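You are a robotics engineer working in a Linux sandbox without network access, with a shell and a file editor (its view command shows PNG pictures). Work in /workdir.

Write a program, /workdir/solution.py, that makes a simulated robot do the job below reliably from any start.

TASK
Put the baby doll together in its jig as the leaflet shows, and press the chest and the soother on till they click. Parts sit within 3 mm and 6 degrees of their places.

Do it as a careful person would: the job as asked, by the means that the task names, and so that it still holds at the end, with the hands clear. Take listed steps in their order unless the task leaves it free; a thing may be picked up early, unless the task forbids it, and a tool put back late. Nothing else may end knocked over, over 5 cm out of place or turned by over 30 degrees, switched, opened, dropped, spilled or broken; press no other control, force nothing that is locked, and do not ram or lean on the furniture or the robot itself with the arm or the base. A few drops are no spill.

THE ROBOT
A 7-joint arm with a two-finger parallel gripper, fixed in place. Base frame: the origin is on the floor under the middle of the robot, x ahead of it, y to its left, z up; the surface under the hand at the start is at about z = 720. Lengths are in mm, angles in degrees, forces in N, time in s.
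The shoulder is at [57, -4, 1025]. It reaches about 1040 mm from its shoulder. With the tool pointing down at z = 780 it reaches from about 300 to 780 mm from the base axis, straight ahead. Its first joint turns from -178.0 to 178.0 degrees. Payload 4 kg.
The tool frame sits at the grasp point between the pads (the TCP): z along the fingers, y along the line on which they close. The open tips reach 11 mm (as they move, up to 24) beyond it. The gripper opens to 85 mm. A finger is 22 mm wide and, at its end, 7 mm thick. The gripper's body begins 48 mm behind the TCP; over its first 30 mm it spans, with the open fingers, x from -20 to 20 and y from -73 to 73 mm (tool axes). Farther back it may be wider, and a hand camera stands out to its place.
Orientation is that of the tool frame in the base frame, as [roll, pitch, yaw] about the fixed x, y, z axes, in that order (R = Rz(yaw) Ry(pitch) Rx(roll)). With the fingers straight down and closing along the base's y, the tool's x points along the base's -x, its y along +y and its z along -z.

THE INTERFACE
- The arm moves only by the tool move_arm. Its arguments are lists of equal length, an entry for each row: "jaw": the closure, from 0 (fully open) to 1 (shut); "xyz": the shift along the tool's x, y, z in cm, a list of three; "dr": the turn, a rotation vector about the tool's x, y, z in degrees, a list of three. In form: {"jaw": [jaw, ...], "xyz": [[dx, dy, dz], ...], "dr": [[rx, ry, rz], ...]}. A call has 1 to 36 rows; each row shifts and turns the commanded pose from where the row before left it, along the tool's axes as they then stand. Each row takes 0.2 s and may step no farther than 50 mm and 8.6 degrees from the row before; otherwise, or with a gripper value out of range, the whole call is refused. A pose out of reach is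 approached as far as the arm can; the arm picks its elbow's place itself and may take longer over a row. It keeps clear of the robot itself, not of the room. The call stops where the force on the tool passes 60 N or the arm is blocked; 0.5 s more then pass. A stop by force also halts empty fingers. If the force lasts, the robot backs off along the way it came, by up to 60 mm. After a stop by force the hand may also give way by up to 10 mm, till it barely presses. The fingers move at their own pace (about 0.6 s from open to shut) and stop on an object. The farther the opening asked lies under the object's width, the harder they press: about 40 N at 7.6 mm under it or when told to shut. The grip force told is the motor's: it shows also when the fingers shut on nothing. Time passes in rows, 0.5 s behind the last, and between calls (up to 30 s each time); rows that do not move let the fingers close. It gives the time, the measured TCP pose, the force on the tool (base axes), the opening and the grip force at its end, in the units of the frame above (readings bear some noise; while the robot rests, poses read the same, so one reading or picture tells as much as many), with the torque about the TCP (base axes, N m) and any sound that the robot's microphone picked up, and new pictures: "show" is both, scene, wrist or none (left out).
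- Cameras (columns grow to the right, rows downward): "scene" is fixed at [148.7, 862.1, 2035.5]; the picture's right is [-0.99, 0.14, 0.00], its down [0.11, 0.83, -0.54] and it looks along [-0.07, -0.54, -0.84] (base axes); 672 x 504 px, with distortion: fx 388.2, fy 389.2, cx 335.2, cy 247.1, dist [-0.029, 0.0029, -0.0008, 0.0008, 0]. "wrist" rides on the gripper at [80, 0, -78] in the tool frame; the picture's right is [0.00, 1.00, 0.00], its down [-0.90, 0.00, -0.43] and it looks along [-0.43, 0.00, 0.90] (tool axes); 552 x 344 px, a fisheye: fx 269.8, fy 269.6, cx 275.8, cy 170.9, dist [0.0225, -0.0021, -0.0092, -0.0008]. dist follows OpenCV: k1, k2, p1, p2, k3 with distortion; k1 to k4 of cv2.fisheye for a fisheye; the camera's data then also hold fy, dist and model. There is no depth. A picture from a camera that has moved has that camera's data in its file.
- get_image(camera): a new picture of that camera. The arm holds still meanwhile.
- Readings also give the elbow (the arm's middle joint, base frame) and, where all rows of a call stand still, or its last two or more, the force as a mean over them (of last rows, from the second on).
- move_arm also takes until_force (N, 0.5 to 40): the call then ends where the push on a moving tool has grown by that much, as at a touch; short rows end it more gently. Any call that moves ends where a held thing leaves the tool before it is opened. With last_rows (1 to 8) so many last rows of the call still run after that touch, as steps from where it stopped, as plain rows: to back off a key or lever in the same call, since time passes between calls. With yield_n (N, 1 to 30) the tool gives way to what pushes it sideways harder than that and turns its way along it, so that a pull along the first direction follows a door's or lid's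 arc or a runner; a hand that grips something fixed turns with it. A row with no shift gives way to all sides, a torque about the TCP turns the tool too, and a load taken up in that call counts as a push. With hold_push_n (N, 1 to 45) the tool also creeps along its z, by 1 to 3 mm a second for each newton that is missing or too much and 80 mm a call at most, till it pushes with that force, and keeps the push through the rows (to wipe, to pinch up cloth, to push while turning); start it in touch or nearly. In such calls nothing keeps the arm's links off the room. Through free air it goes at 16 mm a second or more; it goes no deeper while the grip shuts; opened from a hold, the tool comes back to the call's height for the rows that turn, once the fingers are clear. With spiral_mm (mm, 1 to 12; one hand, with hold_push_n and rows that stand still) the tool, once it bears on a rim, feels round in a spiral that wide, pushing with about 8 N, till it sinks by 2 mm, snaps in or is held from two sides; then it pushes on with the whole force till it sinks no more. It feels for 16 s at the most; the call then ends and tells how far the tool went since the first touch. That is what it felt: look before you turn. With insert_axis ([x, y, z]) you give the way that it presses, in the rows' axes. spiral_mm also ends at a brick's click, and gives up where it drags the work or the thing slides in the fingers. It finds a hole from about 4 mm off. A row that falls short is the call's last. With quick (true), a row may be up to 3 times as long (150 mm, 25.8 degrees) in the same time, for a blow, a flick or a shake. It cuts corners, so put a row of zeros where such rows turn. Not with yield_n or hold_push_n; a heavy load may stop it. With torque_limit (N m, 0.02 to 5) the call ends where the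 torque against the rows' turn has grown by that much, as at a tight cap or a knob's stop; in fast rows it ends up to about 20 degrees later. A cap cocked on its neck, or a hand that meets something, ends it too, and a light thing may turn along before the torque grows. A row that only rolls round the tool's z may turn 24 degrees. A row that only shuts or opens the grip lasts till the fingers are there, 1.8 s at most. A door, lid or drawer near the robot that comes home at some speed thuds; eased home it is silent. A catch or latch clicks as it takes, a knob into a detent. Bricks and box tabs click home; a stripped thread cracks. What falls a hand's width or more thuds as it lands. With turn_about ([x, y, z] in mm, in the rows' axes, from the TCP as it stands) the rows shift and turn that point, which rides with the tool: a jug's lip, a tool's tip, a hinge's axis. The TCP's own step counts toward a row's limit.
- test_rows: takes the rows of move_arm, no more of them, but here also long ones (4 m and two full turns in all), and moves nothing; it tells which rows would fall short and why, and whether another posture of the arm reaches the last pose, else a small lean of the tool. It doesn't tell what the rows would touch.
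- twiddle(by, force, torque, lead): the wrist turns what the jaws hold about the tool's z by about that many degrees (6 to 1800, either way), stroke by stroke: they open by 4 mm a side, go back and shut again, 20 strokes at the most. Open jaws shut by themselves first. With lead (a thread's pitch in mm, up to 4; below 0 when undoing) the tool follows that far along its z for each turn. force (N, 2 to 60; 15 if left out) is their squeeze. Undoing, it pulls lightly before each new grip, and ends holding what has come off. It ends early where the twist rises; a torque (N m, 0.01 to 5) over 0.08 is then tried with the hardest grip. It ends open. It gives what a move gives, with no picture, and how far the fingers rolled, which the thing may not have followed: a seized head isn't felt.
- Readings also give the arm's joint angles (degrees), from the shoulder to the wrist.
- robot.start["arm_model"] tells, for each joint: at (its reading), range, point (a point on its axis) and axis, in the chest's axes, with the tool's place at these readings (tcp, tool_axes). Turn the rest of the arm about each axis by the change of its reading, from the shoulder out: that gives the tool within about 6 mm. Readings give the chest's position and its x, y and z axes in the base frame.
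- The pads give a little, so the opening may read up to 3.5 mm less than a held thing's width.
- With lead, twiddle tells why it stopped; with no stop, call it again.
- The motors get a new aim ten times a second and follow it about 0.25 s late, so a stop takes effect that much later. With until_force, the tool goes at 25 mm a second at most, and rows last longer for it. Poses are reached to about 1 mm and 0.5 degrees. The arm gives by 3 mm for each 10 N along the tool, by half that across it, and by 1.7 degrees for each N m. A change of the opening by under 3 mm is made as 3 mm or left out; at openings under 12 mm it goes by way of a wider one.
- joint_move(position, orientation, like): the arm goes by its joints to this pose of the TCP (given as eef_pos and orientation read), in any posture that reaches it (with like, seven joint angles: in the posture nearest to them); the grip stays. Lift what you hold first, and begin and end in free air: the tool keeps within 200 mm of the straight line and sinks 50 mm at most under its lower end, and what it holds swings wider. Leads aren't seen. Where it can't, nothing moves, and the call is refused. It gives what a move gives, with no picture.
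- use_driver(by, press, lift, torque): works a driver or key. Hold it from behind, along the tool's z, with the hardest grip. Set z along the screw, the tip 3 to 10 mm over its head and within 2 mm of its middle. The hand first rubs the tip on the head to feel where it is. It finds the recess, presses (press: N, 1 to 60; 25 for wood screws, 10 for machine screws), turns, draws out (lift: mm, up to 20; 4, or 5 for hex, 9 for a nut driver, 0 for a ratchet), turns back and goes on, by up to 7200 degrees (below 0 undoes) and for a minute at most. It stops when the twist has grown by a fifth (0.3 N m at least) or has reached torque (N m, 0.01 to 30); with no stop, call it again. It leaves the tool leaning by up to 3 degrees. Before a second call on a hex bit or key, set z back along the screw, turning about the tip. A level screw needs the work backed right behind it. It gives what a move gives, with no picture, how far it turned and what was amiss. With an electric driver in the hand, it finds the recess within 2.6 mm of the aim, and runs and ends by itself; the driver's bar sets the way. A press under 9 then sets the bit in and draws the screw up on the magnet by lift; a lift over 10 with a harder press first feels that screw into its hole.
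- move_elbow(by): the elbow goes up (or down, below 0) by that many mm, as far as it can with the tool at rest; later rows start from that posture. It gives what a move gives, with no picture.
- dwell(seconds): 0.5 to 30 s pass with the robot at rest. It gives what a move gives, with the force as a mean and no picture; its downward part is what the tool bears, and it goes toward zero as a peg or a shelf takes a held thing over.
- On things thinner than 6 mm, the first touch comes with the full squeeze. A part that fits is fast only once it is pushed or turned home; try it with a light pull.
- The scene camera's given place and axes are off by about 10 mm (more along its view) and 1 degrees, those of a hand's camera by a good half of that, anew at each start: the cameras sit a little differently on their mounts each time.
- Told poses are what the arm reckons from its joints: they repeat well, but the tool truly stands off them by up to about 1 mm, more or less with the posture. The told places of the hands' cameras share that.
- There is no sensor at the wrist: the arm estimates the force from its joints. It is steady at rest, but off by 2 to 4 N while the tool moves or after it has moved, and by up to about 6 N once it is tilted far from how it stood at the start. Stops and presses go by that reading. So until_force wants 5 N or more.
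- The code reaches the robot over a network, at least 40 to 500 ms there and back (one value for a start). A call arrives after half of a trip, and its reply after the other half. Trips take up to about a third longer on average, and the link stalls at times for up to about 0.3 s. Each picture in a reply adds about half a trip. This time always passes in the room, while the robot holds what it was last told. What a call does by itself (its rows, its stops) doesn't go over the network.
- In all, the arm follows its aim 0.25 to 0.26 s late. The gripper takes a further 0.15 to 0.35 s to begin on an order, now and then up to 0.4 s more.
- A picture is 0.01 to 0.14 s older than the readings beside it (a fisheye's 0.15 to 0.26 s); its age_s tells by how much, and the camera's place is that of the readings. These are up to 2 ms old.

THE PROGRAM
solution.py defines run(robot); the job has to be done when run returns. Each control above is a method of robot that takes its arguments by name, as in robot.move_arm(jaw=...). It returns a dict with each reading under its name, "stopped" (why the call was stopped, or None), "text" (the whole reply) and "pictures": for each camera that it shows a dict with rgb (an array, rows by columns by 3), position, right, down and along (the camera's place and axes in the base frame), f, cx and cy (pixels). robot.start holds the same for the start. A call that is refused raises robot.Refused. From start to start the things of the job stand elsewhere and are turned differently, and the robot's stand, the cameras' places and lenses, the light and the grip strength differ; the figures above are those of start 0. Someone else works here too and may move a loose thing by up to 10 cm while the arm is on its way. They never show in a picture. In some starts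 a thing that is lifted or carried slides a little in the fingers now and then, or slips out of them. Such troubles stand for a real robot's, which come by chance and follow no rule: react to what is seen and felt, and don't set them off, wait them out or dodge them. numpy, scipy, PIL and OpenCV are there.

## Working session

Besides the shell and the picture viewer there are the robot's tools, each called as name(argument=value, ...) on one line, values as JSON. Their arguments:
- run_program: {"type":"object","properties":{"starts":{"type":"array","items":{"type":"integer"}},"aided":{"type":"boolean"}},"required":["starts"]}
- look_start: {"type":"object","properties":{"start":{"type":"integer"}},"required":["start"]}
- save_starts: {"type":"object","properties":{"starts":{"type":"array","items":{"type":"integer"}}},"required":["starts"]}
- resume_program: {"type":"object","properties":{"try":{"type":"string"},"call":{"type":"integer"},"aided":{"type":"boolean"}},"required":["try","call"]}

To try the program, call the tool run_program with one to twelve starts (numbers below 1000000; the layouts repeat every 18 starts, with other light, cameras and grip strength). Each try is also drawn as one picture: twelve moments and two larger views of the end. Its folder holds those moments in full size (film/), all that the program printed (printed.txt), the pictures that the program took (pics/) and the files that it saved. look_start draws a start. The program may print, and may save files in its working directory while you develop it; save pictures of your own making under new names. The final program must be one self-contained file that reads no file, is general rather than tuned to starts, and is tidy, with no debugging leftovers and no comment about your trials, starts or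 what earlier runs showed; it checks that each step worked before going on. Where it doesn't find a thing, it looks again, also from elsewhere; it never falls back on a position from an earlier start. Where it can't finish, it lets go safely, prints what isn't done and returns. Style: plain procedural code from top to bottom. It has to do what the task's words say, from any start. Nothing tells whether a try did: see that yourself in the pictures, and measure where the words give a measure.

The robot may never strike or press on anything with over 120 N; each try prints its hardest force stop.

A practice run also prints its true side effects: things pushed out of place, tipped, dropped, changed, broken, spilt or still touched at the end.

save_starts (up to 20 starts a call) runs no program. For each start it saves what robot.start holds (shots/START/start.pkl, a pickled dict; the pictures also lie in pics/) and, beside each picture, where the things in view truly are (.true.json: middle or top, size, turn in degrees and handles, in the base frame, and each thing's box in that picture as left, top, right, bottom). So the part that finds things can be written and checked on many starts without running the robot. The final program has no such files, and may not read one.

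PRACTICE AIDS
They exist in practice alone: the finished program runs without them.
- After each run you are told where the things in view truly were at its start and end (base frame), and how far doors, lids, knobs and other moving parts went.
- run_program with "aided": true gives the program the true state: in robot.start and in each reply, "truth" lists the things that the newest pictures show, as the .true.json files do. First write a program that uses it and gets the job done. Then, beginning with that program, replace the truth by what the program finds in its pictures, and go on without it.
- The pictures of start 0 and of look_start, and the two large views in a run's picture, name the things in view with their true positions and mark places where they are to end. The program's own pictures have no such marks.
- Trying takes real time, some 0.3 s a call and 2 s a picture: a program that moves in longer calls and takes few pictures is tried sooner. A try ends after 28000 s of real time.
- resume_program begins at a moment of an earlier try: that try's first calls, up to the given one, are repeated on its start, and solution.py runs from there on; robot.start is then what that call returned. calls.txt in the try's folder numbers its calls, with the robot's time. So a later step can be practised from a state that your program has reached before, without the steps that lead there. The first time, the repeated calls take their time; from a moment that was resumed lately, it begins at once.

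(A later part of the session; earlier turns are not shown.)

```bash
cd /workdir && ls -la . src dev runs && wc -l src/* dev/*.py
```

```text
.:
total 22344
drwxr-xr-x  8 agent agent    4096 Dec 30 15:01 .
drwxr-xr-x 22 root  root     4096 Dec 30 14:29 ..
drwxr-xr-x  2 agent agent    4096 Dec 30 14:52 dev
-rw-r--r--  1 agent agent 4770604 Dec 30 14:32 m_s0.png
-rw-r--r--  1 agent agent 4874748 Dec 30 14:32 m_s1.png
-rw-r--r--  1 agent agent 2427822 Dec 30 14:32 m_w0.png
-rw-r--r--  1 agent agent 2662511 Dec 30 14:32 m_w1.png
-rw-r--r--  1 agent agent    1095 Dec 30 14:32 mont.py
drwxr-xr-x  2 agent agent    4096 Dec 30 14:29 pics
drwxr-xr-x  8 agent agent    4096 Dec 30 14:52 runs
drwxr-xr-x 20 agent agent    4096 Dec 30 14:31 shots
-rw-r--r--  1 agent agent    5107 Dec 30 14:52 solution.py
drwxr-xr-x  2 agent agent    4096 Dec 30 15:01 src
drwxr-xr-x  3 agent agent    4096 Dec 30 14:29 start0
-rw-r--r--  1 agent agent 1742522 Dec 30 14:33 v.png
-rw-r--r--  1 agent agent  721364 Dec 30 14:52 v1.png
-rw-r--r--  1 agent agent 1189702 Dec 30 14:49 v2.png
-rw-r--r--  1 agent agent 2952934 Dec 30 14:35 v3.png
-rw-r--r--  1 agent agent 1470213 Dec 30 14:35 v4.png

dev:
total 100
drwxr-xr-x 2 agent agent 4096 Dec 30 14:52 .
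drwxr-xr-x 8 agent agent 4096 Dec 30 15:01 ..
-rw-r--r-- 1 agent agent 1133 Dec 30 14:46 arm.pkl
-rw-r--r-- 1 agent agent  528 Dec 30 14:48 back.pkl
-rw-r--r-- 1 agent agent 3493 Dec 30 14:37 base.py
-rw-r--r-- 1 agent agent 7479 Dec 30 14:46 cf.py
-rw-r--r-- 1 agent agent  679 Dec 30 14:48 chest.pkl
-rw-r--r-- 1 agent agent  286 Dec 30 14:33 e1.py
-rw-r--r-- 1 agent agent  995 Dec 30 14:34 e2.py
-rw-r--r-- 1 agent agent 2115 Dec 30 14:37 e3.py
-rw-r--r-- 1 agent agent 1614 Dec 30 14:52 e4.py
-rw-r--r-- 1 agent agent 1243 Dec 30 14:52 ff.py
-rw-r--r-- 1 agent agent 1896 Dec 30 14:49 fh.py
-rw-r--r-- 1 agent agent 1445 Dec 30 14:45 fj.py
-rw-r--r-- 1 agent agent 3706 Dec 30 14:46 fp.py
-rw-r--r-- 1 agent agent 3081 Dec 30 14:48 fq.py
-rw-r--r-- 1 agent agent 1645 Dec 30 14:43 geo.py
-rw-r--r-- 1 agent agent 1134 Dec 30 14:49 head.pkl
-rw-r--r-- 1 agent agent  861 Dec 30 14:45 jig0.pkl
-rw-r--r-- 1 agent agent 1065 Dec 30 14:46 jig1.pkl
-rw-r--r-- 1 agent agent 1583 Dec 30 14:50 kin.py
-rw-r--r-- 1 agent agent  982 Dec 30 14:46 leg.pkl
-rw-r--r-- 1 agent agent  864 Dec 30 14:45 t1.py
-rw-r--r-- 1 agent agent  445 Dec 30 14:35 view.py

runs:
total 32
drwxr-xr-x 8 agent agent 4096 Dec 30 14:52 .
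drwxr-xr-x 8 agent agent 4096 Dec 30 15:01 ..
drwxr-xr-x 3 agent agent 4096 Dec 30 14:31 002_start1
drwxr-xr-x 4 agent agent 4096 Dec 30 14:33 003_start0
drwxr-xr-x 4 agent agent 4096 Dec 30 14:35 004_start0
drwxr-xr-x 4 agent agent 4096 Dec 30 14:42 005_start0
drwxr-xr-x 4 agent agent 4096 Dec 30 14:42 005_start15
drwxr-xr-x 4 agent agent 4096 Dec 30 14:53 006_start0

src:
total 48
drwxr-xr-x 2 agent agent  4096 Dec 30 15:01 .
drwxr-xr-x 8 agent agent  4096 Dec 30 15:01 ..
-rw-r--r-- 1 agent agent  9940 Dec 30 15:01 1_shapes.py
-rw-r--r-- 1 agent agent 12980 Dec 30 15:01 2_vision.py
-rw-r--r-- 1 agent agent  8530 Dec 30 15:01 3_motion.py
  255 src/1_shapes.py
  280 src/2_vision.py
  209 src/3_motion.py
   67 dev/base.py
  140 dev/cf.py
   10 dev/e1.py
   24 dev/e2.py
   34 dev/e3.py
   24 dev/e4.py
   22 dev/ff.py
   24 dev/fh.py
   21 dev/fj.py
   55 dev/fp.py
   40 dev/fq.py
   32 dev/geo.py
   29 dev/kin.py
   13 dev/t1.py
    7 dev/view.py
 1286 total
```

```bash
cd /workdir && cat src/1_shapes.py
```

```text
"""Put the baby doll together in its jig, in the order of the leaflet.

The parts and the jig are described as sets of convex, coloured pieces. Their
outlines are fitted to the edges in the wrist camera's pictures, on the table,
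in the fingers and in the doll. Lengths are in mm, angles in degrees.

The jig's frame lies on the table under the middle pad: x runs to the doll's
feet, y to its left, z up. Each part's frame is parallel to it once in place.
"""
from functools import lru_cache
from itertools import product
from types import SimpleNamespace

import cv2
import numpy as np
from scipy.spatial import ConvexHull
from scipy.spatial.transform import Rotation

world = SimpleNamespace()


# ---------------------------------------------------------------- geometry

X_AXIS, Y_AXIS, Z_AXIS = np.eye(3)


def unit(v):
    v = np.asarray(v, float)
    return v / np.maximum(np.linalg.norm(v, axis=-1, keepdims=True), 1e-9)


def wrap(angle):
    return (angle + 180) % 360 - 180


def frame(position=(0, 0, 0), turn=(0, 0, 0)):
    """A 4 x 4 pose from a position and a rotation vector."""
    pose = np.eye(4)
    pose[:3, :3] = cv2.Rodrigues(np.radians(np.asarray(turn, float)))[0]
    pose[:3, 3] = position
    return pose


def inverse(pose):
    back = np.eye(4)
    back[:3, :3] = pose[:3, :3].T
    back[:3, 3] = -pose[:3, 3] @ pose[:3, :3]
    return back


def apply(pose, points):
    return np.asarray(points, float) @ pose[:3, :3].T + pose[:3, 3]


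def turn_of(pose):
    return Rotation.from_matrix(pose[:3, :3]).as_rotvec(degrees=True)


def shifted(pose, step):
    return frame(step) @ pose


def raised(pose, height):
    return shifted(pose, (0, 0, height))


def turned(pose, turn, pivot):
    return frame(pivot, turn) @ frame(-np.asarray(pivot)) @ pose


def turn_between(a, b):
    """The shortest turn that takes the direction a to the direction b."""
    axis = np.cross(a, b)
    return unit(axis) * np.degrees(np.arctan2(np.linalg.norm(axis), np.dot(a, b)))


def angle_between(a, b):
    return float(np.degrees(np.arccos(np.clip(np.dot(a, b), -1, 1))))


# ------------------------------------------------------------------ shapes

def box(x0, x1, y0, y1, z0, z1):
    return np.array(list(product((x0, x1), (y0, y1), (z0, z1))), float)


def ball(centre, radii, count=200):
    k = np.arange(count) + 0.5
    z, angle = 1 - 2 * k / count, k * np.pi * (3 - 5 ** 0.5)
    ring = np.sqrt(1 - z * z)
    return np.add(centre, np.c_[ring * np.cos(angle), ring * np.sin(angle), z] * radii)


def lathe(origin, axis, *profile):
    """Circles round an axis, each given as (distance along it, radius)."""
    axis = unit(axis)
    u = unit(np.cross(axis, (0.3, 0.5, 0.8)))
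    angle = np.linspace(0, 2 * np.pi, 32, endpoint=False)
    circle = np.outer(np.cos(angle), u) + np.outer(np.sin(angle), np.cross(axis, u))
    return np.vstack([origin + axis * along + circle * radius for along, radius in profile])


def corner(*profile):
    """A rounded corner of the doll's trunk, given as (height, radius) pairs."""
    angle = np.radians(np.linspace(0, 90, 7))
    return np.vstack([np.c_[27.8 + r * np.cos(angle), 18.8 + r * np.sin(angle), np.full(7, z)]
                      for z, r in profile])


def left_and_right(points):
    return [points, points * (1, -1, 1)]


def all_corners(points):
    return left_and_right(points) + left_and_right(points * (-1, 1, 1))


def piece(colour, *clouds):
    """The convex hull of point clouds, with the planes that bound it."""
    points = np.vstack(clouds)
    hull = ConvexHull(points)
    points = points[hull.vertices]
    planes = np.unique(hull.equations.round(4), axis=0)
    if len(planes) > 120:
        normals = np.vstack([ball((0, 0, 0), 1, 110), np.eye(3), -np.eye(3)])
        planes = np.c_[normals, -(points @ normals.T).max(0)]
    centre = (points.min(0) + points.max(0)) / 2
    return SimpleNamespace(colour=colour, points=points, planes=planes, centre=centre,
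                           radius=np.linalg.norm(points - centre, axis=1).max())


def pieces(colour, clouds):
    return [piece(colour, cloud) for cloud in clouds]


def peg(height, axis, colour):
    origin = np.array((0, 0, height))
    return [piece(colour, lathe(origin, axis, (0, 6.3), (2, 6.3))),
            piece(colour, lathe(origin, axis, (2, 4), (13, 4)))]


def jig_shape():
    return ([piece("wood", box(-111.3, 127.1, -85.2, 85.2, 0, 4.6)),
             piece("cream", box(-29.8, 29.8, -21.9, 21.9, 4.6, 11.9)),
             piece("cream", box(-91.7, -51.9, -15.9, 15.9, 4.6, 6.2))]
            + pieces("cream", left_and_right(box(-65.6, -8.2, 35.2, 77.6, 4.6, 18.5)))
            + pieces("cream", left_and_right(box(46.1, 121.5, 3.1, 41.8, 4.6, 15.5)))
            + pieces("fence", left_and_right(box(-1, 22, 30, 33, 4.6, 17)))
            + pieces("fence", [box(39, 42, -20, 20, 4.6, 17), box(-42, -39, -20, 20, 4.6, 17)])
            + pieces("clamp", [box(-132, -111, -12, 12, 0, 7), box(127, 148, -12, 12, 0, 7)]))


def back_shape():
    walls = [box(-27.8, 27.8, 25.5, 28.8, 4, 11.5), box(-17.3, 27.8, 25.5, 28.8, 11.5, 19.7),
             box(-28.5, -26.2, 25.5, 28.8, 11.5, 19.7), box(-37.8, -34.5, 4.5, 18.8, 11.5, 19.7),
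             box(-8.5, 3, 22.2, 24.5, 3, 24), box(-33.1, -30.9, 9.2, 16.7, 3, 24)]
    ends = [box(-37.8, -34.5, -18.8, 18.8, 4, 11.5), box(34.5, 37.8, -18.8, 18.8, 4, 11.5),
            box(34.5, 37.8, -9.5, 9.5, 11.5, 19.7), box(31.4, 33.6, -5, 5, 3, 24)]
    rings = [lathe(np.array((x, y, 0)), Z_AXIS, (10.3, r), (10.6, r))
             for x, y, r in ((-12.2, 0, 15.5), (15.2, 11.3, 10.5), (15.2, -11.3, 10.5))]
    return ([piece("green", *all_corners(corner((0.5, 6), (1.7, 8.8), (4.5, 10))))]
            + pieces("green", all_corners(corner((4, 10), (19, 10), (19.7, 9.4), (19.7, 6.7))))
            + pieces("green", [w for wall in walls for w in left_and_right(wall)] + ends)
            + pieces("ring", rings))


def chest_shape():
    lid = corner((0, 9.9), (11.6, 9.9), (13.4, 9.3), (14.8, 7.3), (15.6, 3.8))
    collar = lathe(np.zeros(3), Z_AXIS, (15.5, 1), (15.8, 1)) * (9.3, 10.2, 1) + (-26.2, 10, 0)
    buttons = [lathe(np.array((x, 0, 0)), Z_AXIS, (15.5, 2.8), (16.5, 2.8)) for x in (-9.1, 4.9, 18.8)]
    return [piece("green", *all_corners(lid))] + pieces("cream", left_and_right(collar) + buttons)


def right_leg_shape():
    hip, cuff = np.array((20.8, -0.1, 12)), np.array((39.9, -9, 10.5))
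    knee = ball((49.2, -13, 10), 10.1)
    return peg(12, X_AXIS, "green") + [
        piece("green", ball(hip, 12.2), lathe(cuff, cuff - hip, (0, 11.05))),
        piece("skin", knee, lathe(cuff, cuff - hip, (0, 10.8))),
        piece("skin", knee, ball((77.7, -8.8, 7.3), 7.1)),
        piece("cream", ball((77.2, -9, 7.7), 7.9), ball((80.3, -10.1, 23.4), 7.3))]


def right_arm_shape():
    return peg(9, -Y_AXIS, "green") + [
        piece("green", ball((0, -17.8, 9), 9.2), ball((0.9, -30.3, 8.7), 9.1)),
        piece("skin", ball((2, -39.4, 8), 8.2), ball((-31.4, -46, 5.6), 5.2)),
        piece("skin", ball((-32.4, -44.3, 7.3), (6.4, 7, 7.1)), ball((-29.9, -39, 8.6), 4.2),
              ball((-36, -40.4, 10.4), 2.8), ball((-36.3, -48.4, 10.7), 2.5))]


def head_shape():
    skull = np.vstack([ball((-44.2, 0, 26.7), (29.5, 26.4, 28.6), 700),
                       ball((-43.5, 0, 35.3), (25, 22.5, 20.7), 400),
                       ball((-29, 0, 33.5), (18.7, 20.8, 20.5), 400)])
    skull[:, 2] = np.maximum(skull[:, 2], 0)
    neck = lathe(np.array((0, 0, 21.3)), -X_AXIS, (8.5, 9.2), (18, 10.8))
    bumps = (left_and_right(ball((-29.3, 9.7, 42), 10.6))
             + left_and_right(ball((-37.5, 26.5, 25.7), (6.8, 2.5, 4.4), 100))
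             + [ball((-35.7, 0, 55.3), 3.2, 60)])
    lips = lathe(np.array((-25.5, 0, 0)), Z_AXIS, (54, 5), (54.9, 5), (55.5, 4.2))
    return peg(21.3, -X_AXIS, "skin") + pieces("skin", [skull, neck] + bumps) + [piece("lips", lips)]


def upright(colour, *profile):
    return piece(colour, lathe(np.zeros(3), Z_AXIS, *profile))


def mirrored(shape):
    return [piece(p.colour, p.points * (1, -1, 1)) for p in shape]


SHAPES = {
    "jig": jig_shape(),
    "back": back_shape(),
    "weight": [upright("steel", (25, 8), (26, 7)), upright("mirror", (0, 7), (1, 8), (25, 8))],
    "drum": [upright("red", (0, 12), (1, 12.9), (25, 12.9), (26, 12))],
    "right leg": right_leg_shape(),
    "left leg": mirrored(right_leg_shape()),
    "right arm": right_arm_shape(),
    "left arm": mirrored(right_arm_shape()),
    "head": head_shape(),
    "chest": chest_shape(),
    "soother": [upright("pink", (0.2, 2.1), (4, 2.2)), upright("pink", (3.9, 5), (5.1, 6.9), (6.5, 7)),
                upright("pink", (6, 6), (15, 5.8), (16, 5))],
}
POINTS = {kind: np.vstack([p.points for p in shape]) for kind, shape in SHAPES.items()}
MIDDLE = {kind: (points.min(0) + points.max(0)) / 2 for kind, points in POINTS.items()}
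ROUND = ("weight", "drum", "soother")


def body(kind, pose):
    return SimpleNamespace(kind=kind, shape=SHAPES[kind], pose=pose)


def middle(thing):
    return apply(thing.pose, MIDDLE[thing.kind])


def tip_reach(width):
    """How far the finger tips reach beyond the TCP at an opening."""
    return np.sqrt(57.5 ** 2 - (width / 2 - 5.5) ** 2) - 33.3


@lru_cache(maxsize=None)
def hand_shape(width):
    """The gripper and its camera in the tool's frame."""
    y, z = width / 2, tip_reach(width)
    finger = [box(-11, 11, y, y + 7.5, z - 37.5, z),
              np.vstack([box(-8.5, 8.5, y + 6, y + 13, z - 8, z - 7),
                         box(-13.5, 13.5, y + 6, y + 26, z - 39, z - 38)]),
              np.vstack([box(-19.5, 19.5, y + 2, y + 38, z - 46, z - 38), box(-19.5, 19.5, 8, 73, -79, -62)])]
    housing = [box(-20, 20, -42, 42, -79, -48), lathe(np.zeros(3), -Z_AXIS, (78, 42), (260, 48)),
               box(40, 103, -25, 25, -120, -84)]
    return pieces("hand", [c for cloud in finger for c in left_and_right(cloud)] + housing)
```

```bash
cd /workdir && cat src/2_vision.py
```

```text
# ---------------------------------------------------------------- pictures

# Hues as log(red / green), log(blue / green) and their spread, with the table's blue as reference.
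HUES = {"table": (-0.235, 0.235, 0.09), "green": (-0.36, -0.05, 0.14), "skin": (0.18, -0.11, 0.11),
        "wood": (0.26, -0.27, 0.12), "cream": (0.0, -0.01, 0.08), "steel": (0.0, 0.0, 0.13),
        "red": (0.85, -0.1, 0.3), "pink": (0.42, 0.16, 0.18), "lips": (0.48, 0.0, 0.17)}
UNSEEN = ("fence", "clamp", "hand")


def hue_of(rgb):
    log = np.log(np.maximum(rgb, 0) + 6)
    return log[..., 0] - log[..., 1], log[..., 2] - log[..., 1]


def likeness(hue, colour):
    a, b, spread = HUES[colour]
    return 1 / (1 + (((hue[0] - a) ** 2 + (hue[1] - b) ** 2) / (1.5 * spread ** 2)) ** 2)


def white_balanced(rgb):
    """Scale the channels so that the table has its reference hue."""
    hues = np.stack(hue_of(rgb[::4, ::4].astype(np.float32)), -1).reshape(-1, 2)
    centre = world.table_hue
    for window in (0.13, 0.1, 0.07, 0.07):
        near = np.linalg.norm(hues - centre, axis=1) < window
        if near.mean() > 0.05:
            centre = np.median(hues[near], axis=0)
    if near.mean() > 0.2:
        world.table_hue = centre
    red, blue = np.exp(HUES["table"][:2] - world.table_hue)
    return (rgb * (red, 1, blue)).astype(np.float32)


def tool_of(reply):
    pose = frame(reply["eef_pos"])
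    pose[:3, :3] = Rotation.from_euler("xyz", reply["orientation"], degrees=True).as_matrix()
    return pose


def keep_picture(reply):
    picture = SimpleNamespace(image=white_balanced(reply["pictures"]["wrist"]["rgb"]),
                              tool=tool_of(reply), width=reply["width"])
    world.pictures = world.pictures[-59:] + [picture]
    return picture


def told_mount(reply):
    """The wrist camera's pose on the tool, as the robot tells it."""
    data = reply["pictures"]["wrist"]
    camera = frame(data["position"])
    camera[:3, :3] = Rotation.from_matrix(np.c_[data["right"], data["down"], data["along"]]).as_matrix()
    return inverse(tool_of(reply)) @ camera


def camera_of(picture):
    return picture.tool @ world.mount


def hand_in(picture):
    return SimpleNamespace(kind="hand", shape=hand_shape(round(picture.width))[:-2], pose=picture.tool)


def pixels(rays):
    """Where rays, given in the camera's axes, fall in the fisheye picture."""
    lens = world.lens
    side = np.hypot(rays[..., 0], rays[..., 1]) + 1e-9
    angle = np.arctan2(side, rays[..., 2])
    scale = angle * np.polyval([*lens["dist"][::-1], 1], np.minimum(angle, 1.3) ** 2) / side
    return np.stack([lens["f"] * rays[..., 0] * scale + lens["cx"],
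                     lens["fy"] * rays[..., 1] * scale + lens["cy"]], -1).astype(np.float32)


def ray_of(picture, pixel):
    lens = world.lens
    flat = (np.asarray(pixel) - (lens["cx"], lens["cy"])) / (lens["f"], lens["fy"])
    angle = bent = np.linalg.norm(flat)
    for _ in range(8):
        angle = bent / np.polyval([*lens["dist"][::-1], 1], angle ** 2)
    return camera_of(picture)[:3, :3] @ np.r_[unit(flat) * np.sin(angle), np.cos(angle)]


def project(picture, points):
    return pixels(apply(inverse(camera_of(picture)), points))


def in_view(uv, border=6):
    height, width = world.lens["rgb"].shape[:2]
    u, v = uv[..., 0], uv[..., 1]
    return ((u > border) & (u < width - border) & (v > border) & (v < height - border)
            & (np.hypot(u - width / 2, v - height / 2) < 0.52 * width - border))


def sample(image, uv, method=cv2.INTER_LINEAR):
    """Read an image at pixel positions that are laid out in any array."""
    flat = uv.reshape(-1, 2)
    table = np.resize(flat, (len(flat) // 1000 + 1, 1000, 2))
    values = cv2.remap(image, table, None, method)
    return values.reshape(-1, *image.shape[2:])[:len(flat)].reshape(*uv.shape[:-1], *image.shape[2:])


# ----------------------------------------------------- fitting of outlines

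def depths(part, eye, rays):
    """How far rays from the eye go until they enter a piece; infinite where they miss it."""
    result = np.full(len(rays), np.inf)
    offset = part.centre - eye
    near = offset @ offset - (rays @ offset) ** 2 < part.radius ** 2
    if near.any():
        slope = rays[near] @ part.planes[:, :3].T
        t = -(part.planes[:, :3] @ eye + part.planes[:, 3]) / np.where(slope == 0, 1e-9, slope)
        enter, leave = np.where(slope < 0, t, -np.inf).max(1), np.where(slope >= 0, t, np.inf).min(1)
        result[near] = np.where((enter < leave) & (enter > 0), enter, np.inf)
    return result


def rim(part, eye, spacing):
    """Points on a piece's outline as seen from the eye, with their outward normals."""
    offsets = part.points - eye
    ahead = unit(part.centre - eye)
    u = unit(np.cross(ahead, (0.3, 0.5, 0.8)))
    flat = np.c_[offsets @ u, offsets @ np.cross(ahead, u)] / np.maximum(offsets @ ahead, 1)[:, None]
    first = cv2.convexHull(flat.astype(np.float32), returnPoints=False)[:, 0]
    second = np.roll(first, -1)
    ends = np.r_[0, np.cumsum(np.linalg.norm(flat[second] - flat[first], axis=1))] * world.lens["f"]
    along = np.arange(spacing / 2, min(ends[-1], 4000), spacing)
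    k = np.searchsorted(ends, along) - 1
    a, b = offsets[first[k]], offsets[second[k]]
    share = ((along - ends[k]) / (ends[k + 1] - ends[k]))[:, None]
    normals = unit(np.cross(a, b))
    return eye + a + (b - a) * share, -normals * np.sign(normals @ ahead)[:, None]


def outline(thing, picture, others, spacing):
    """The visible outline of a body: points, normals and the colour inside."""
    camera = camera_of(picture)
    eye = camera[:3, 3]
    own_eye = apply(inverse(thing.pose), eye)
    seen = [p for p in thing.shape if p.colour not in UNSEEN]
    rims = [rim(p, own_eye, spacing) for p in seen]
    owner = np.concatenate([np.full(len(r[0]), id(p)) for p, r in zip(seen, rims)])
    colours = np.concatenate([np.full(len(r[0]), p.colour, "U8") for p, r in zip(seen, rims)])
    points = apply(thing.pose, np.vstack([r[0] for r in rims]))
    normals = np.vstack([r[1] for r in rims]) @ thing.pose[:3, :3].T
    distance = np.linalg.norm(points - eye, axis=1)
    rays = (points - eye) / distance[:, None]
    keep = in_view(pixels(rays @ camera[:3, :3]))
    for other in [thing, hand_in(picture)] + [o for o in others if o is not thing]:
        local_eye = apply(inverse(other.pose), eye)
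        for margin in (0.3, 2.5) if other is thing else (-1, 2.5):
            k = np.flatnonzero(keep)
            local = (rays[k] + normals[k] * margin / world.lens["f"]) @ other.pose[:3, :3]
            for part in other.shape:
                depth = depths(part, local_eye, local)
                hit = np.flatnonzero(np.isfinite(depth))
                j = k[hit]
                hidden = (depth[hit] < distance[j] - 0.3) | (colours[j] == part.colour)
                keep[j[hidden & ((owner[j] != id(part)) | (other is not thing))]] = False
    return points[keep], normals[keep], colours[keep]


def profiles(picture, points, normals, steps):
    """The picture's colours across an outline, at steps given in pixels."""
    camera = camera_of(picture)
    rays = unit(points - camera[:3, 3])[:, None] + normals[:, None] * steps[:, None] / world.lens["f"]
    return sample(picture.image, pixels(rays @ camera[:3, :3]), cv2.INTER_CUBIC)


def boundary(profile, colours, inner, outer):
    """How much the colours at inner and outer steps look like a piece's boundary, from 0 to 1."""
    result = np.zeros(profile[:, inner, 0].shape)
    for colour in set(colours):
        rows = profile[colours == colour]
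        if colour == "mirror":
            value = 0.5
        elif colour == "ring":
            value = np.clip(4 * (rows[:, inner, 1] / (rows[:, outer, 1] + 5) - 1), 0, 1)
        else:
            like = likeness(hue_of(rows), colour)
            value = like[:, inner] * (1 - (0.6 if colour == "steel" else 0.9) * like[:, outer])
        result[colours == colour] = value
    return result


def find_edges(picture, points, normals, colours, span):
    """For each outline point, how many pixels further out the picture has its edge (NaN: nowhere)."""
    if not len(points):
        return np.zeros(0)
    steps = np.arange(-span - 3, span + 3.1, 0.5)
    profile = profiles(picture, points, normals, steps)
    change = profile[:, 2:] - profile[:, :-2]
    grey = change.mean(-1, keepdims=True)
    slope = cv2.blur(np.sqrt(grey[..., 0] ** 2 + 4 * ((change - grey) ** 2).mean(-1)), (3, 1))
    before, peak, after = slope[:, 3:-5], slope[:, 4:-4], slope[:, 5:-3]
    gate = boundary(profile, colours, slice(2, -8), slice(9, -1))
    gate[(peak < before) | (peak <= after) | (peak < 4) | (gate < 0.2)] = 0
    steps = steps[5:-5]
    best = np.arange(len(points)), (np.minimum(peak, 25) * gate / (1 + (steps / span) ** 2)).argmax(1)
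    bend = np.minimum(before[best] - 2 * peak[best] + after[best], -1e-6)
    return np.where(gate[best] > 0, steps[best[1]] + 0.25 * (before[best] - after[best]) / bend, np.nan)


def robust_step(rates, gaps, span, stiffness, drift):
    """The change of parameters that closes the gaps, against a spring that is stretched by drift."""
    found = np.isfinite(gaps)
    rates, gaps = rates[found], gaps[found]
    step = np.zeros(len(drift))
    for scale in (span, span / 2, span / 4, span / 5, span / 5):
        weighted = rates.T / (1 + ((gaps - rates @ step) / scale) ** 2)
        step = np.linalg.solve(weighted @ rates + stiffness, weighted @ gaps - stiffness @ drift)
    return step


def edge_rates(points, normals, eye, pivot):
    """Pixels by which outline points move per mm of shift and per degree of turn about the pivot."""
    scale = world.lens["f"] / np.linalg.norm(points - eye, axis=1)[:, None]
    return np.c_[normals, np.radians(np.cross(points - pivot, normals))] * scale


def fit(thing, pictures, slack, others=(), spans=(7, 4, 2.5, 2), axes=np.eye(3), spacing=2.0):
    """Move a body onto its edges in the pictures; gives the share of its outline that matches.

    slack tells how far it is likely to be off: three shifts and three turns along the given axes.
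    """
    basis = np.kron(np.eye(2), axes)
    stiffness = basis @ np.diag(1 / np.square(slack)) @ basis.T
    drift = np.zeros(6)
    for span in spans:
        pivot, rates, gaps = middle(thing), [], []
        for picture in pictures:
            points, normals, colours = outline(thing, picture, others, spacing)
            gaps.append(find_edges(picture, points, normals, colours, span))
            rates.append(edge_rates(points, normals, camera_of(picture)[:3, 3], pivot))
        rates, gaps = np.vstack(rates), np.concatenate(gaps)
        step = robust_step(rates, gaps, span, stiffness, drift)
        thing.pose = shifted(turned(thing.pose, step[3:], pivot), step[:3])
        drift += step
    return np.sum(abs(gaps - rates @ step) < 1.0) / max(len(gaps), 12)


def calibrate(pictures, spans):
    """Fit the jig's pose and the camera's true seat on the tool together."""
    stiffness = np.diag(1 / np.square([50, 50, 1, 0.002, 0.002, 20, 6, 6, 6, 1, 1, 1]))
    drift = np.zeros(12)
    for span in spans:
        pivot, rates, gaps = middle(world.jig), [], []
        for picture in pictures:
            points, normals, colours = outline(world.jig, picture, world.parts, 4.0)
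            eye = camera_of(picture)[:3, 3]
            to_tool = np.kron(np.eye(2), picture.tool[:3, :3])
            gaps.append(find_edges(picture, points, normals, colours, span))
            rates.append(np.c_[edge_rates(points, normals, eye, pivot),
                               -edge_rates(points, normals, eye, eye) @ to_tool])
        rates, gaps = np.vstack(rates), np.concatenate(gaps)
        step = robust_step(rates, gaps, span, stiffness, drift)
        world.jig.pose = shifted(turned(world.jig.pose, step[3:6], pivot), step[:3])
        world.mount = shifted(turned(world.mount, step[9:], world.mount[:3, 3]), step[6:9])
        drift += step
    return np.sum(abs(gaps - rates @ step) < 1.0) / max(len(gaps), 100)


def stencil(picture, things, margin=0):
    """For each pixel the colour's index in PALETTE of the body that it shows; 0 where there is none."""
    camera = camera_of(picture)
    drawn = []
    for thing in things:
        eye = apply(inverse(thing.pose), camera[:3, 3])
        for part in thing.shape:
            points = apply(thing.pose, rim(part, eye, 4.0)[0])
            if len(points) > 2:
                drawn.append((points[:, 2].max(), PALETTE.index(part.colour), project(picture, points)))
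    mask = np.zeros(picture.image.shape[:2], np.uint8)
    for _, index, uv in sorted(drawn, key=lambda d: d[0]):
        cv2.fillPoly(mask, [np.round(uv * 8).astype(np.int32)], index, shift=3)
    return cv2.dilate(mask, np.ones((2 * margin + 1,) * 2, np.uint8))


PALETTE = ("table", "wood", "fence", "cream", "clamp", "green", "ring", "skin", "lips", "red", "pink",
           "steel", "mirror", "hand")
```

```bash
cd /workdir && cat src/3_motion.py
```

```text
# --------------------------------------------------------------- the arm

TOOL_DOWN = frame(turn=(180, 0, 0))
TRAVEL_HEIGHT = 135


def tool_pose(position, heading, lean=0.0):
    """The tool with its camera towards the heading; a positive lean lifts the camera's side."""
    return frame(position, (0, 0, heading)) @ TOOL_DOWN @ frame(turn=(0, lean, 0))


def heading_and_tilt(pose):
    tilt = turn_between(-Z_AXIS, pose[:3, 2])
    side = frame(turn=-tilt)[:3, :3] @ pose[:3, 0]
    return np.degrees(np.arctan2(side[1], side[0])), tilt


def azimuth(point):
    x, y = (point - world.arm.points[0])[:2]
    return np.degrees(np.arctan2(y, x))


def read_arm(reply):
    model = reply["arm_model"]
    chest = frame(reply["chest position"])
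    chest[:3, :3] = np.transpose(reply["chest axes"])
    tool = frame(model["tcp"])
    tool[:3, :3] = np.transpose(model["tool_axes"])
    points, tool = apply(chest, model["point"]), chest @ tool
    links = np.linalg.norm(points[3] - points[1]) + np.linalg.norm(points[5] - points[3])
    return SimpleNamespace(home=np.array(model["at"]), limits=np.array(model["range"]), points=points,
                           axes=unit(model["axis"]) @ chest[:3, :3].T, tool=tool, links=links,
                           wrist=apply(inverse(tool), points[5]))


def forward(joints):
    """The tool's pose at these joint angles, and the arm's Jacobian."""
    arm = world.arm
    turn, shift, axes, points = np.eye(3), np.zeros(3), np.zeros((7, 3)), np.zeros((7, 3))
    for k, angle in enumerate(np.radians(joints - arm.home)):
        axes[k], points[k] = turn @ arm.axes[k], turn @ arm.points[k] + shift
        turn = turn @ cv2.Rodrigues(arm.axes[k] * angle)[0]
        shift = points[k] - turn @ arm.points[k]
    pose = frame(shift)
    pose[:3, :3] = turn
    pose = pose @ arm.tool
    return pose, np.vstack([np.cross(axes, pose[:3, 3] - points).T / 300, axes.T])


def within_reach(pose):
    return np.linalg.norm(apply(pose, world.arm.wrist) - world.arm.points[1]) < 0.985 * world.arm.links


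def follow(joints, path, room=5.0):
    """The joint angles after the tool has gone along a path; None if it nears a limit or a singularity."""
    for goal in path:
        if joints is None or not within_reach(goal):
            return None
        before = joints
        for _ in range(2):
            pose, jacobian = forward(joints)
            error = np.r_[(goal - pose)[:3, 3] / 300, cv2.Rodrigues(goal[:3, :3] @ pose[:3, :3].T)[0][:, 0]]
            solved = np.linalg.solve(jacobian @ jacobian.T + 1e-5 * np.eye(6), error)
            joints = joints + np.degrees(jacobian.T @ solved)
        low, high = world.arm.limits.T
        if min((joints - low).min(), (high - joints).min()) < room or abs(joints - before).max() > 25:
            return None
    return joints


def line(start, end, laps=0, step=30.0, turn_from=0.0):
    """Poses on the straight way. laps adds full turns; the turn begins after the share turn_from."""
    (first, first_tilt), (last, last_tilt) = heading_and_tilt(start), heading_and_tilt(end)
    swing, way = wrap(last - first) + 360 * laps, (end - start)[:3, 3]
    turning = abs(swing) / (1 - turn_from) + np.linalg.norm(last_tilt - first_tilt)
    count = int(max(np.linalg.norm(way) / step, turning / 7.5)) + 1
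    return [frame(start[:3, 3] + way * s, first_tilt + (last_tilt - first_tilt) * s)
            @ tool_pose((0, 0, 0), first + swing * max(s - turn_from, 0) / (1 - turn_from))
            for s in np.arange(1, count + 1) / count]


def laps_between(joints, start, end):
    """The ways round that the last joint may allow, the shorter first."""
    swing = wrap(heading_and_tilt(end)[0] - heading_and_tilt(start)[0])
    final = joints[6] + swing - wrap(azimuth(end[:3, 3]) - azimuth(start[:3, 3]))
    return [laps for laps in (0, -int(np.sign(swing))) if abs(final + 360 * laps) < 215]


def postures(pose):
    """Joint angles that hold the tool at the pose, with the elbow on top or swung to a side."""
    bearing = azimuth(pose[:3, 3])
    roll = wrap(heading_and_tilt(pose)[0] - bearing)
    for swivel in (0, 35, -35):
        seed = np.array((bearing + 0.6 * swivel, 48, swivel, 75, -0.8 * swivel, 58,
                         np.clip(roll + 0.8 * swivel, -150, 150)))
        joints = follow(seed, line(forward(seed)[0], pose, step=45), room=7)
        if joints is not None:
            yield joints


def joints_now():
    return np.array(world.reply["joint angles"])


def tool_now():
    return tool_of(world.reply)


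def table_height():
    return world.jig.pose[2, 3]


def send(path, width=None, rest=0, **options):
    """Run the tool through poses. Rows build on the commanded pose, which world.aim keeps track of."""
    if width is not None:
        world.jaw = float(np.clip(1 - width / 85, 0, 1))
    poses = [world.aim] + list(path)
    rows = [inverse(a) @ b for a, b in zip(poses, poses[1:])] + [np.eye(4)] * rest
    for first in range(0, len(rows), 36):
        batch = rows[first:first + 36]
        world.reply = world.robot.move_arm(jaw=[world.jaw] * len(batch),
                                           xyz=[(row[:3, 3] / 10).tolist() for row in batch],
                                           dr=[turn_of(row).tolist() for row in batch], **options)
        if world.reply["stopped"]:
            world.aim = tool_now()
            return False
    world.aim = poses[-1]
    return True


def move(pose, step=30.0, **options):
    return send(line(world.aim, pose, step=step), **options)


def set_opening(width):
    send([], width, rest=4)


def take_picture():
    """A picture with the arm at rest."""
    send([], rest=1, show="wrist")
    return keep_picture(world.reply)


def rise(height):
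    """Lift the tool straight up to a height over the table, as far as the arm's reach allows."""
    goal = raised(world.aim, max(table_height() + height - world.aim[2, 3], 0))
    while not within_reach(goal) and goal[2, 3] > world.aim[2, 3]:
        goal = raised(goal, -5)
    if goal[2, 3] > world.aim[2, 3] + 1:
        move(goal, step=40)


def overhead(pose):
    """The pose at travel height, drawn in towards the robot as far as its reach requires."""
    high = raised(pose, max(table_height() + TRAVEL_HEIGHT - pose[2, 3], 0))
    inward = unit((world.arm.points[0] - pose[:3, 3]) * (1, 1, 0))
    for _ in range(60):
        if not within_reach(high):
            high = shifted(high, 5 * inward)
    return high


def way_to(start, joints, pose):
    """A path for the empty hand over everything on the table, and the joint angles at its end."""
    first, last = overhead(start), overhead(pose)
    for laps in laps_between(joints, first, last):
        path = line(start, first, step=40) + line(first, last, laps, step=45) + line(last, pose)
        end = follow(joints, path, room=3)
        if end is not None:
            return path, end
    return None, None


def change_posture(pose, joints):
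    """Take up another posture, high over the near side of the table, from which the pose is reached."""
    def station(tool):
        bearing = np.radians(azimuth(pose[:3, 3]))
        spot = world.arm.points[0] + 500 * np.array((np.cos(bearing), np.sin(bearing), 0))
        return tool_pose((*spot[:2], table_height() + 230), heading_and_tilt(tool)[0])

    move(overhead(world.aim), step=40)
    retreat = line(world.aim, station(world.aim), step=45)
    while retreat and follow(joints_now(), retreat, room=1) is None:
        retreat.pop()
    send(retreat)
    goal = station(pose)
    like = follow(joints, line(pose, overhead(pose)) + line(overhead(pose), goal), room=-20)
    like = next(postures(goal), joints) if like is None else like
    euler = Rotation.from_matrix(goal[:3, :3]).as_euler("xyz", degrees=True)
    try:
        world.reply = world.robot.joint_move(position=goal[:3, 3].tolist(), orientation=euler.tolist(),
                                             like=np.clip(like, *world.arm.limits.T).tolist())
    except world.robot.Refused:
        return
    world.aim = tool_now()


def travel(pose, joints, tolerance=45.0):
    """Take the empty hand to a pose, in about the posture given; tells whether it got there."""
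    path, end = way_to(world.aim, joints_now(), pose)
    if path is None or abs(end - joints).max() > tolerance:
        change_posture(pose, joints)
        path, end = way_to(world.aim, joints_now(), pose)
    if path is None or not send(path):
        return False
    return np.linalg.norm((tool_now() - pose)[:3, 3]) < 5
```

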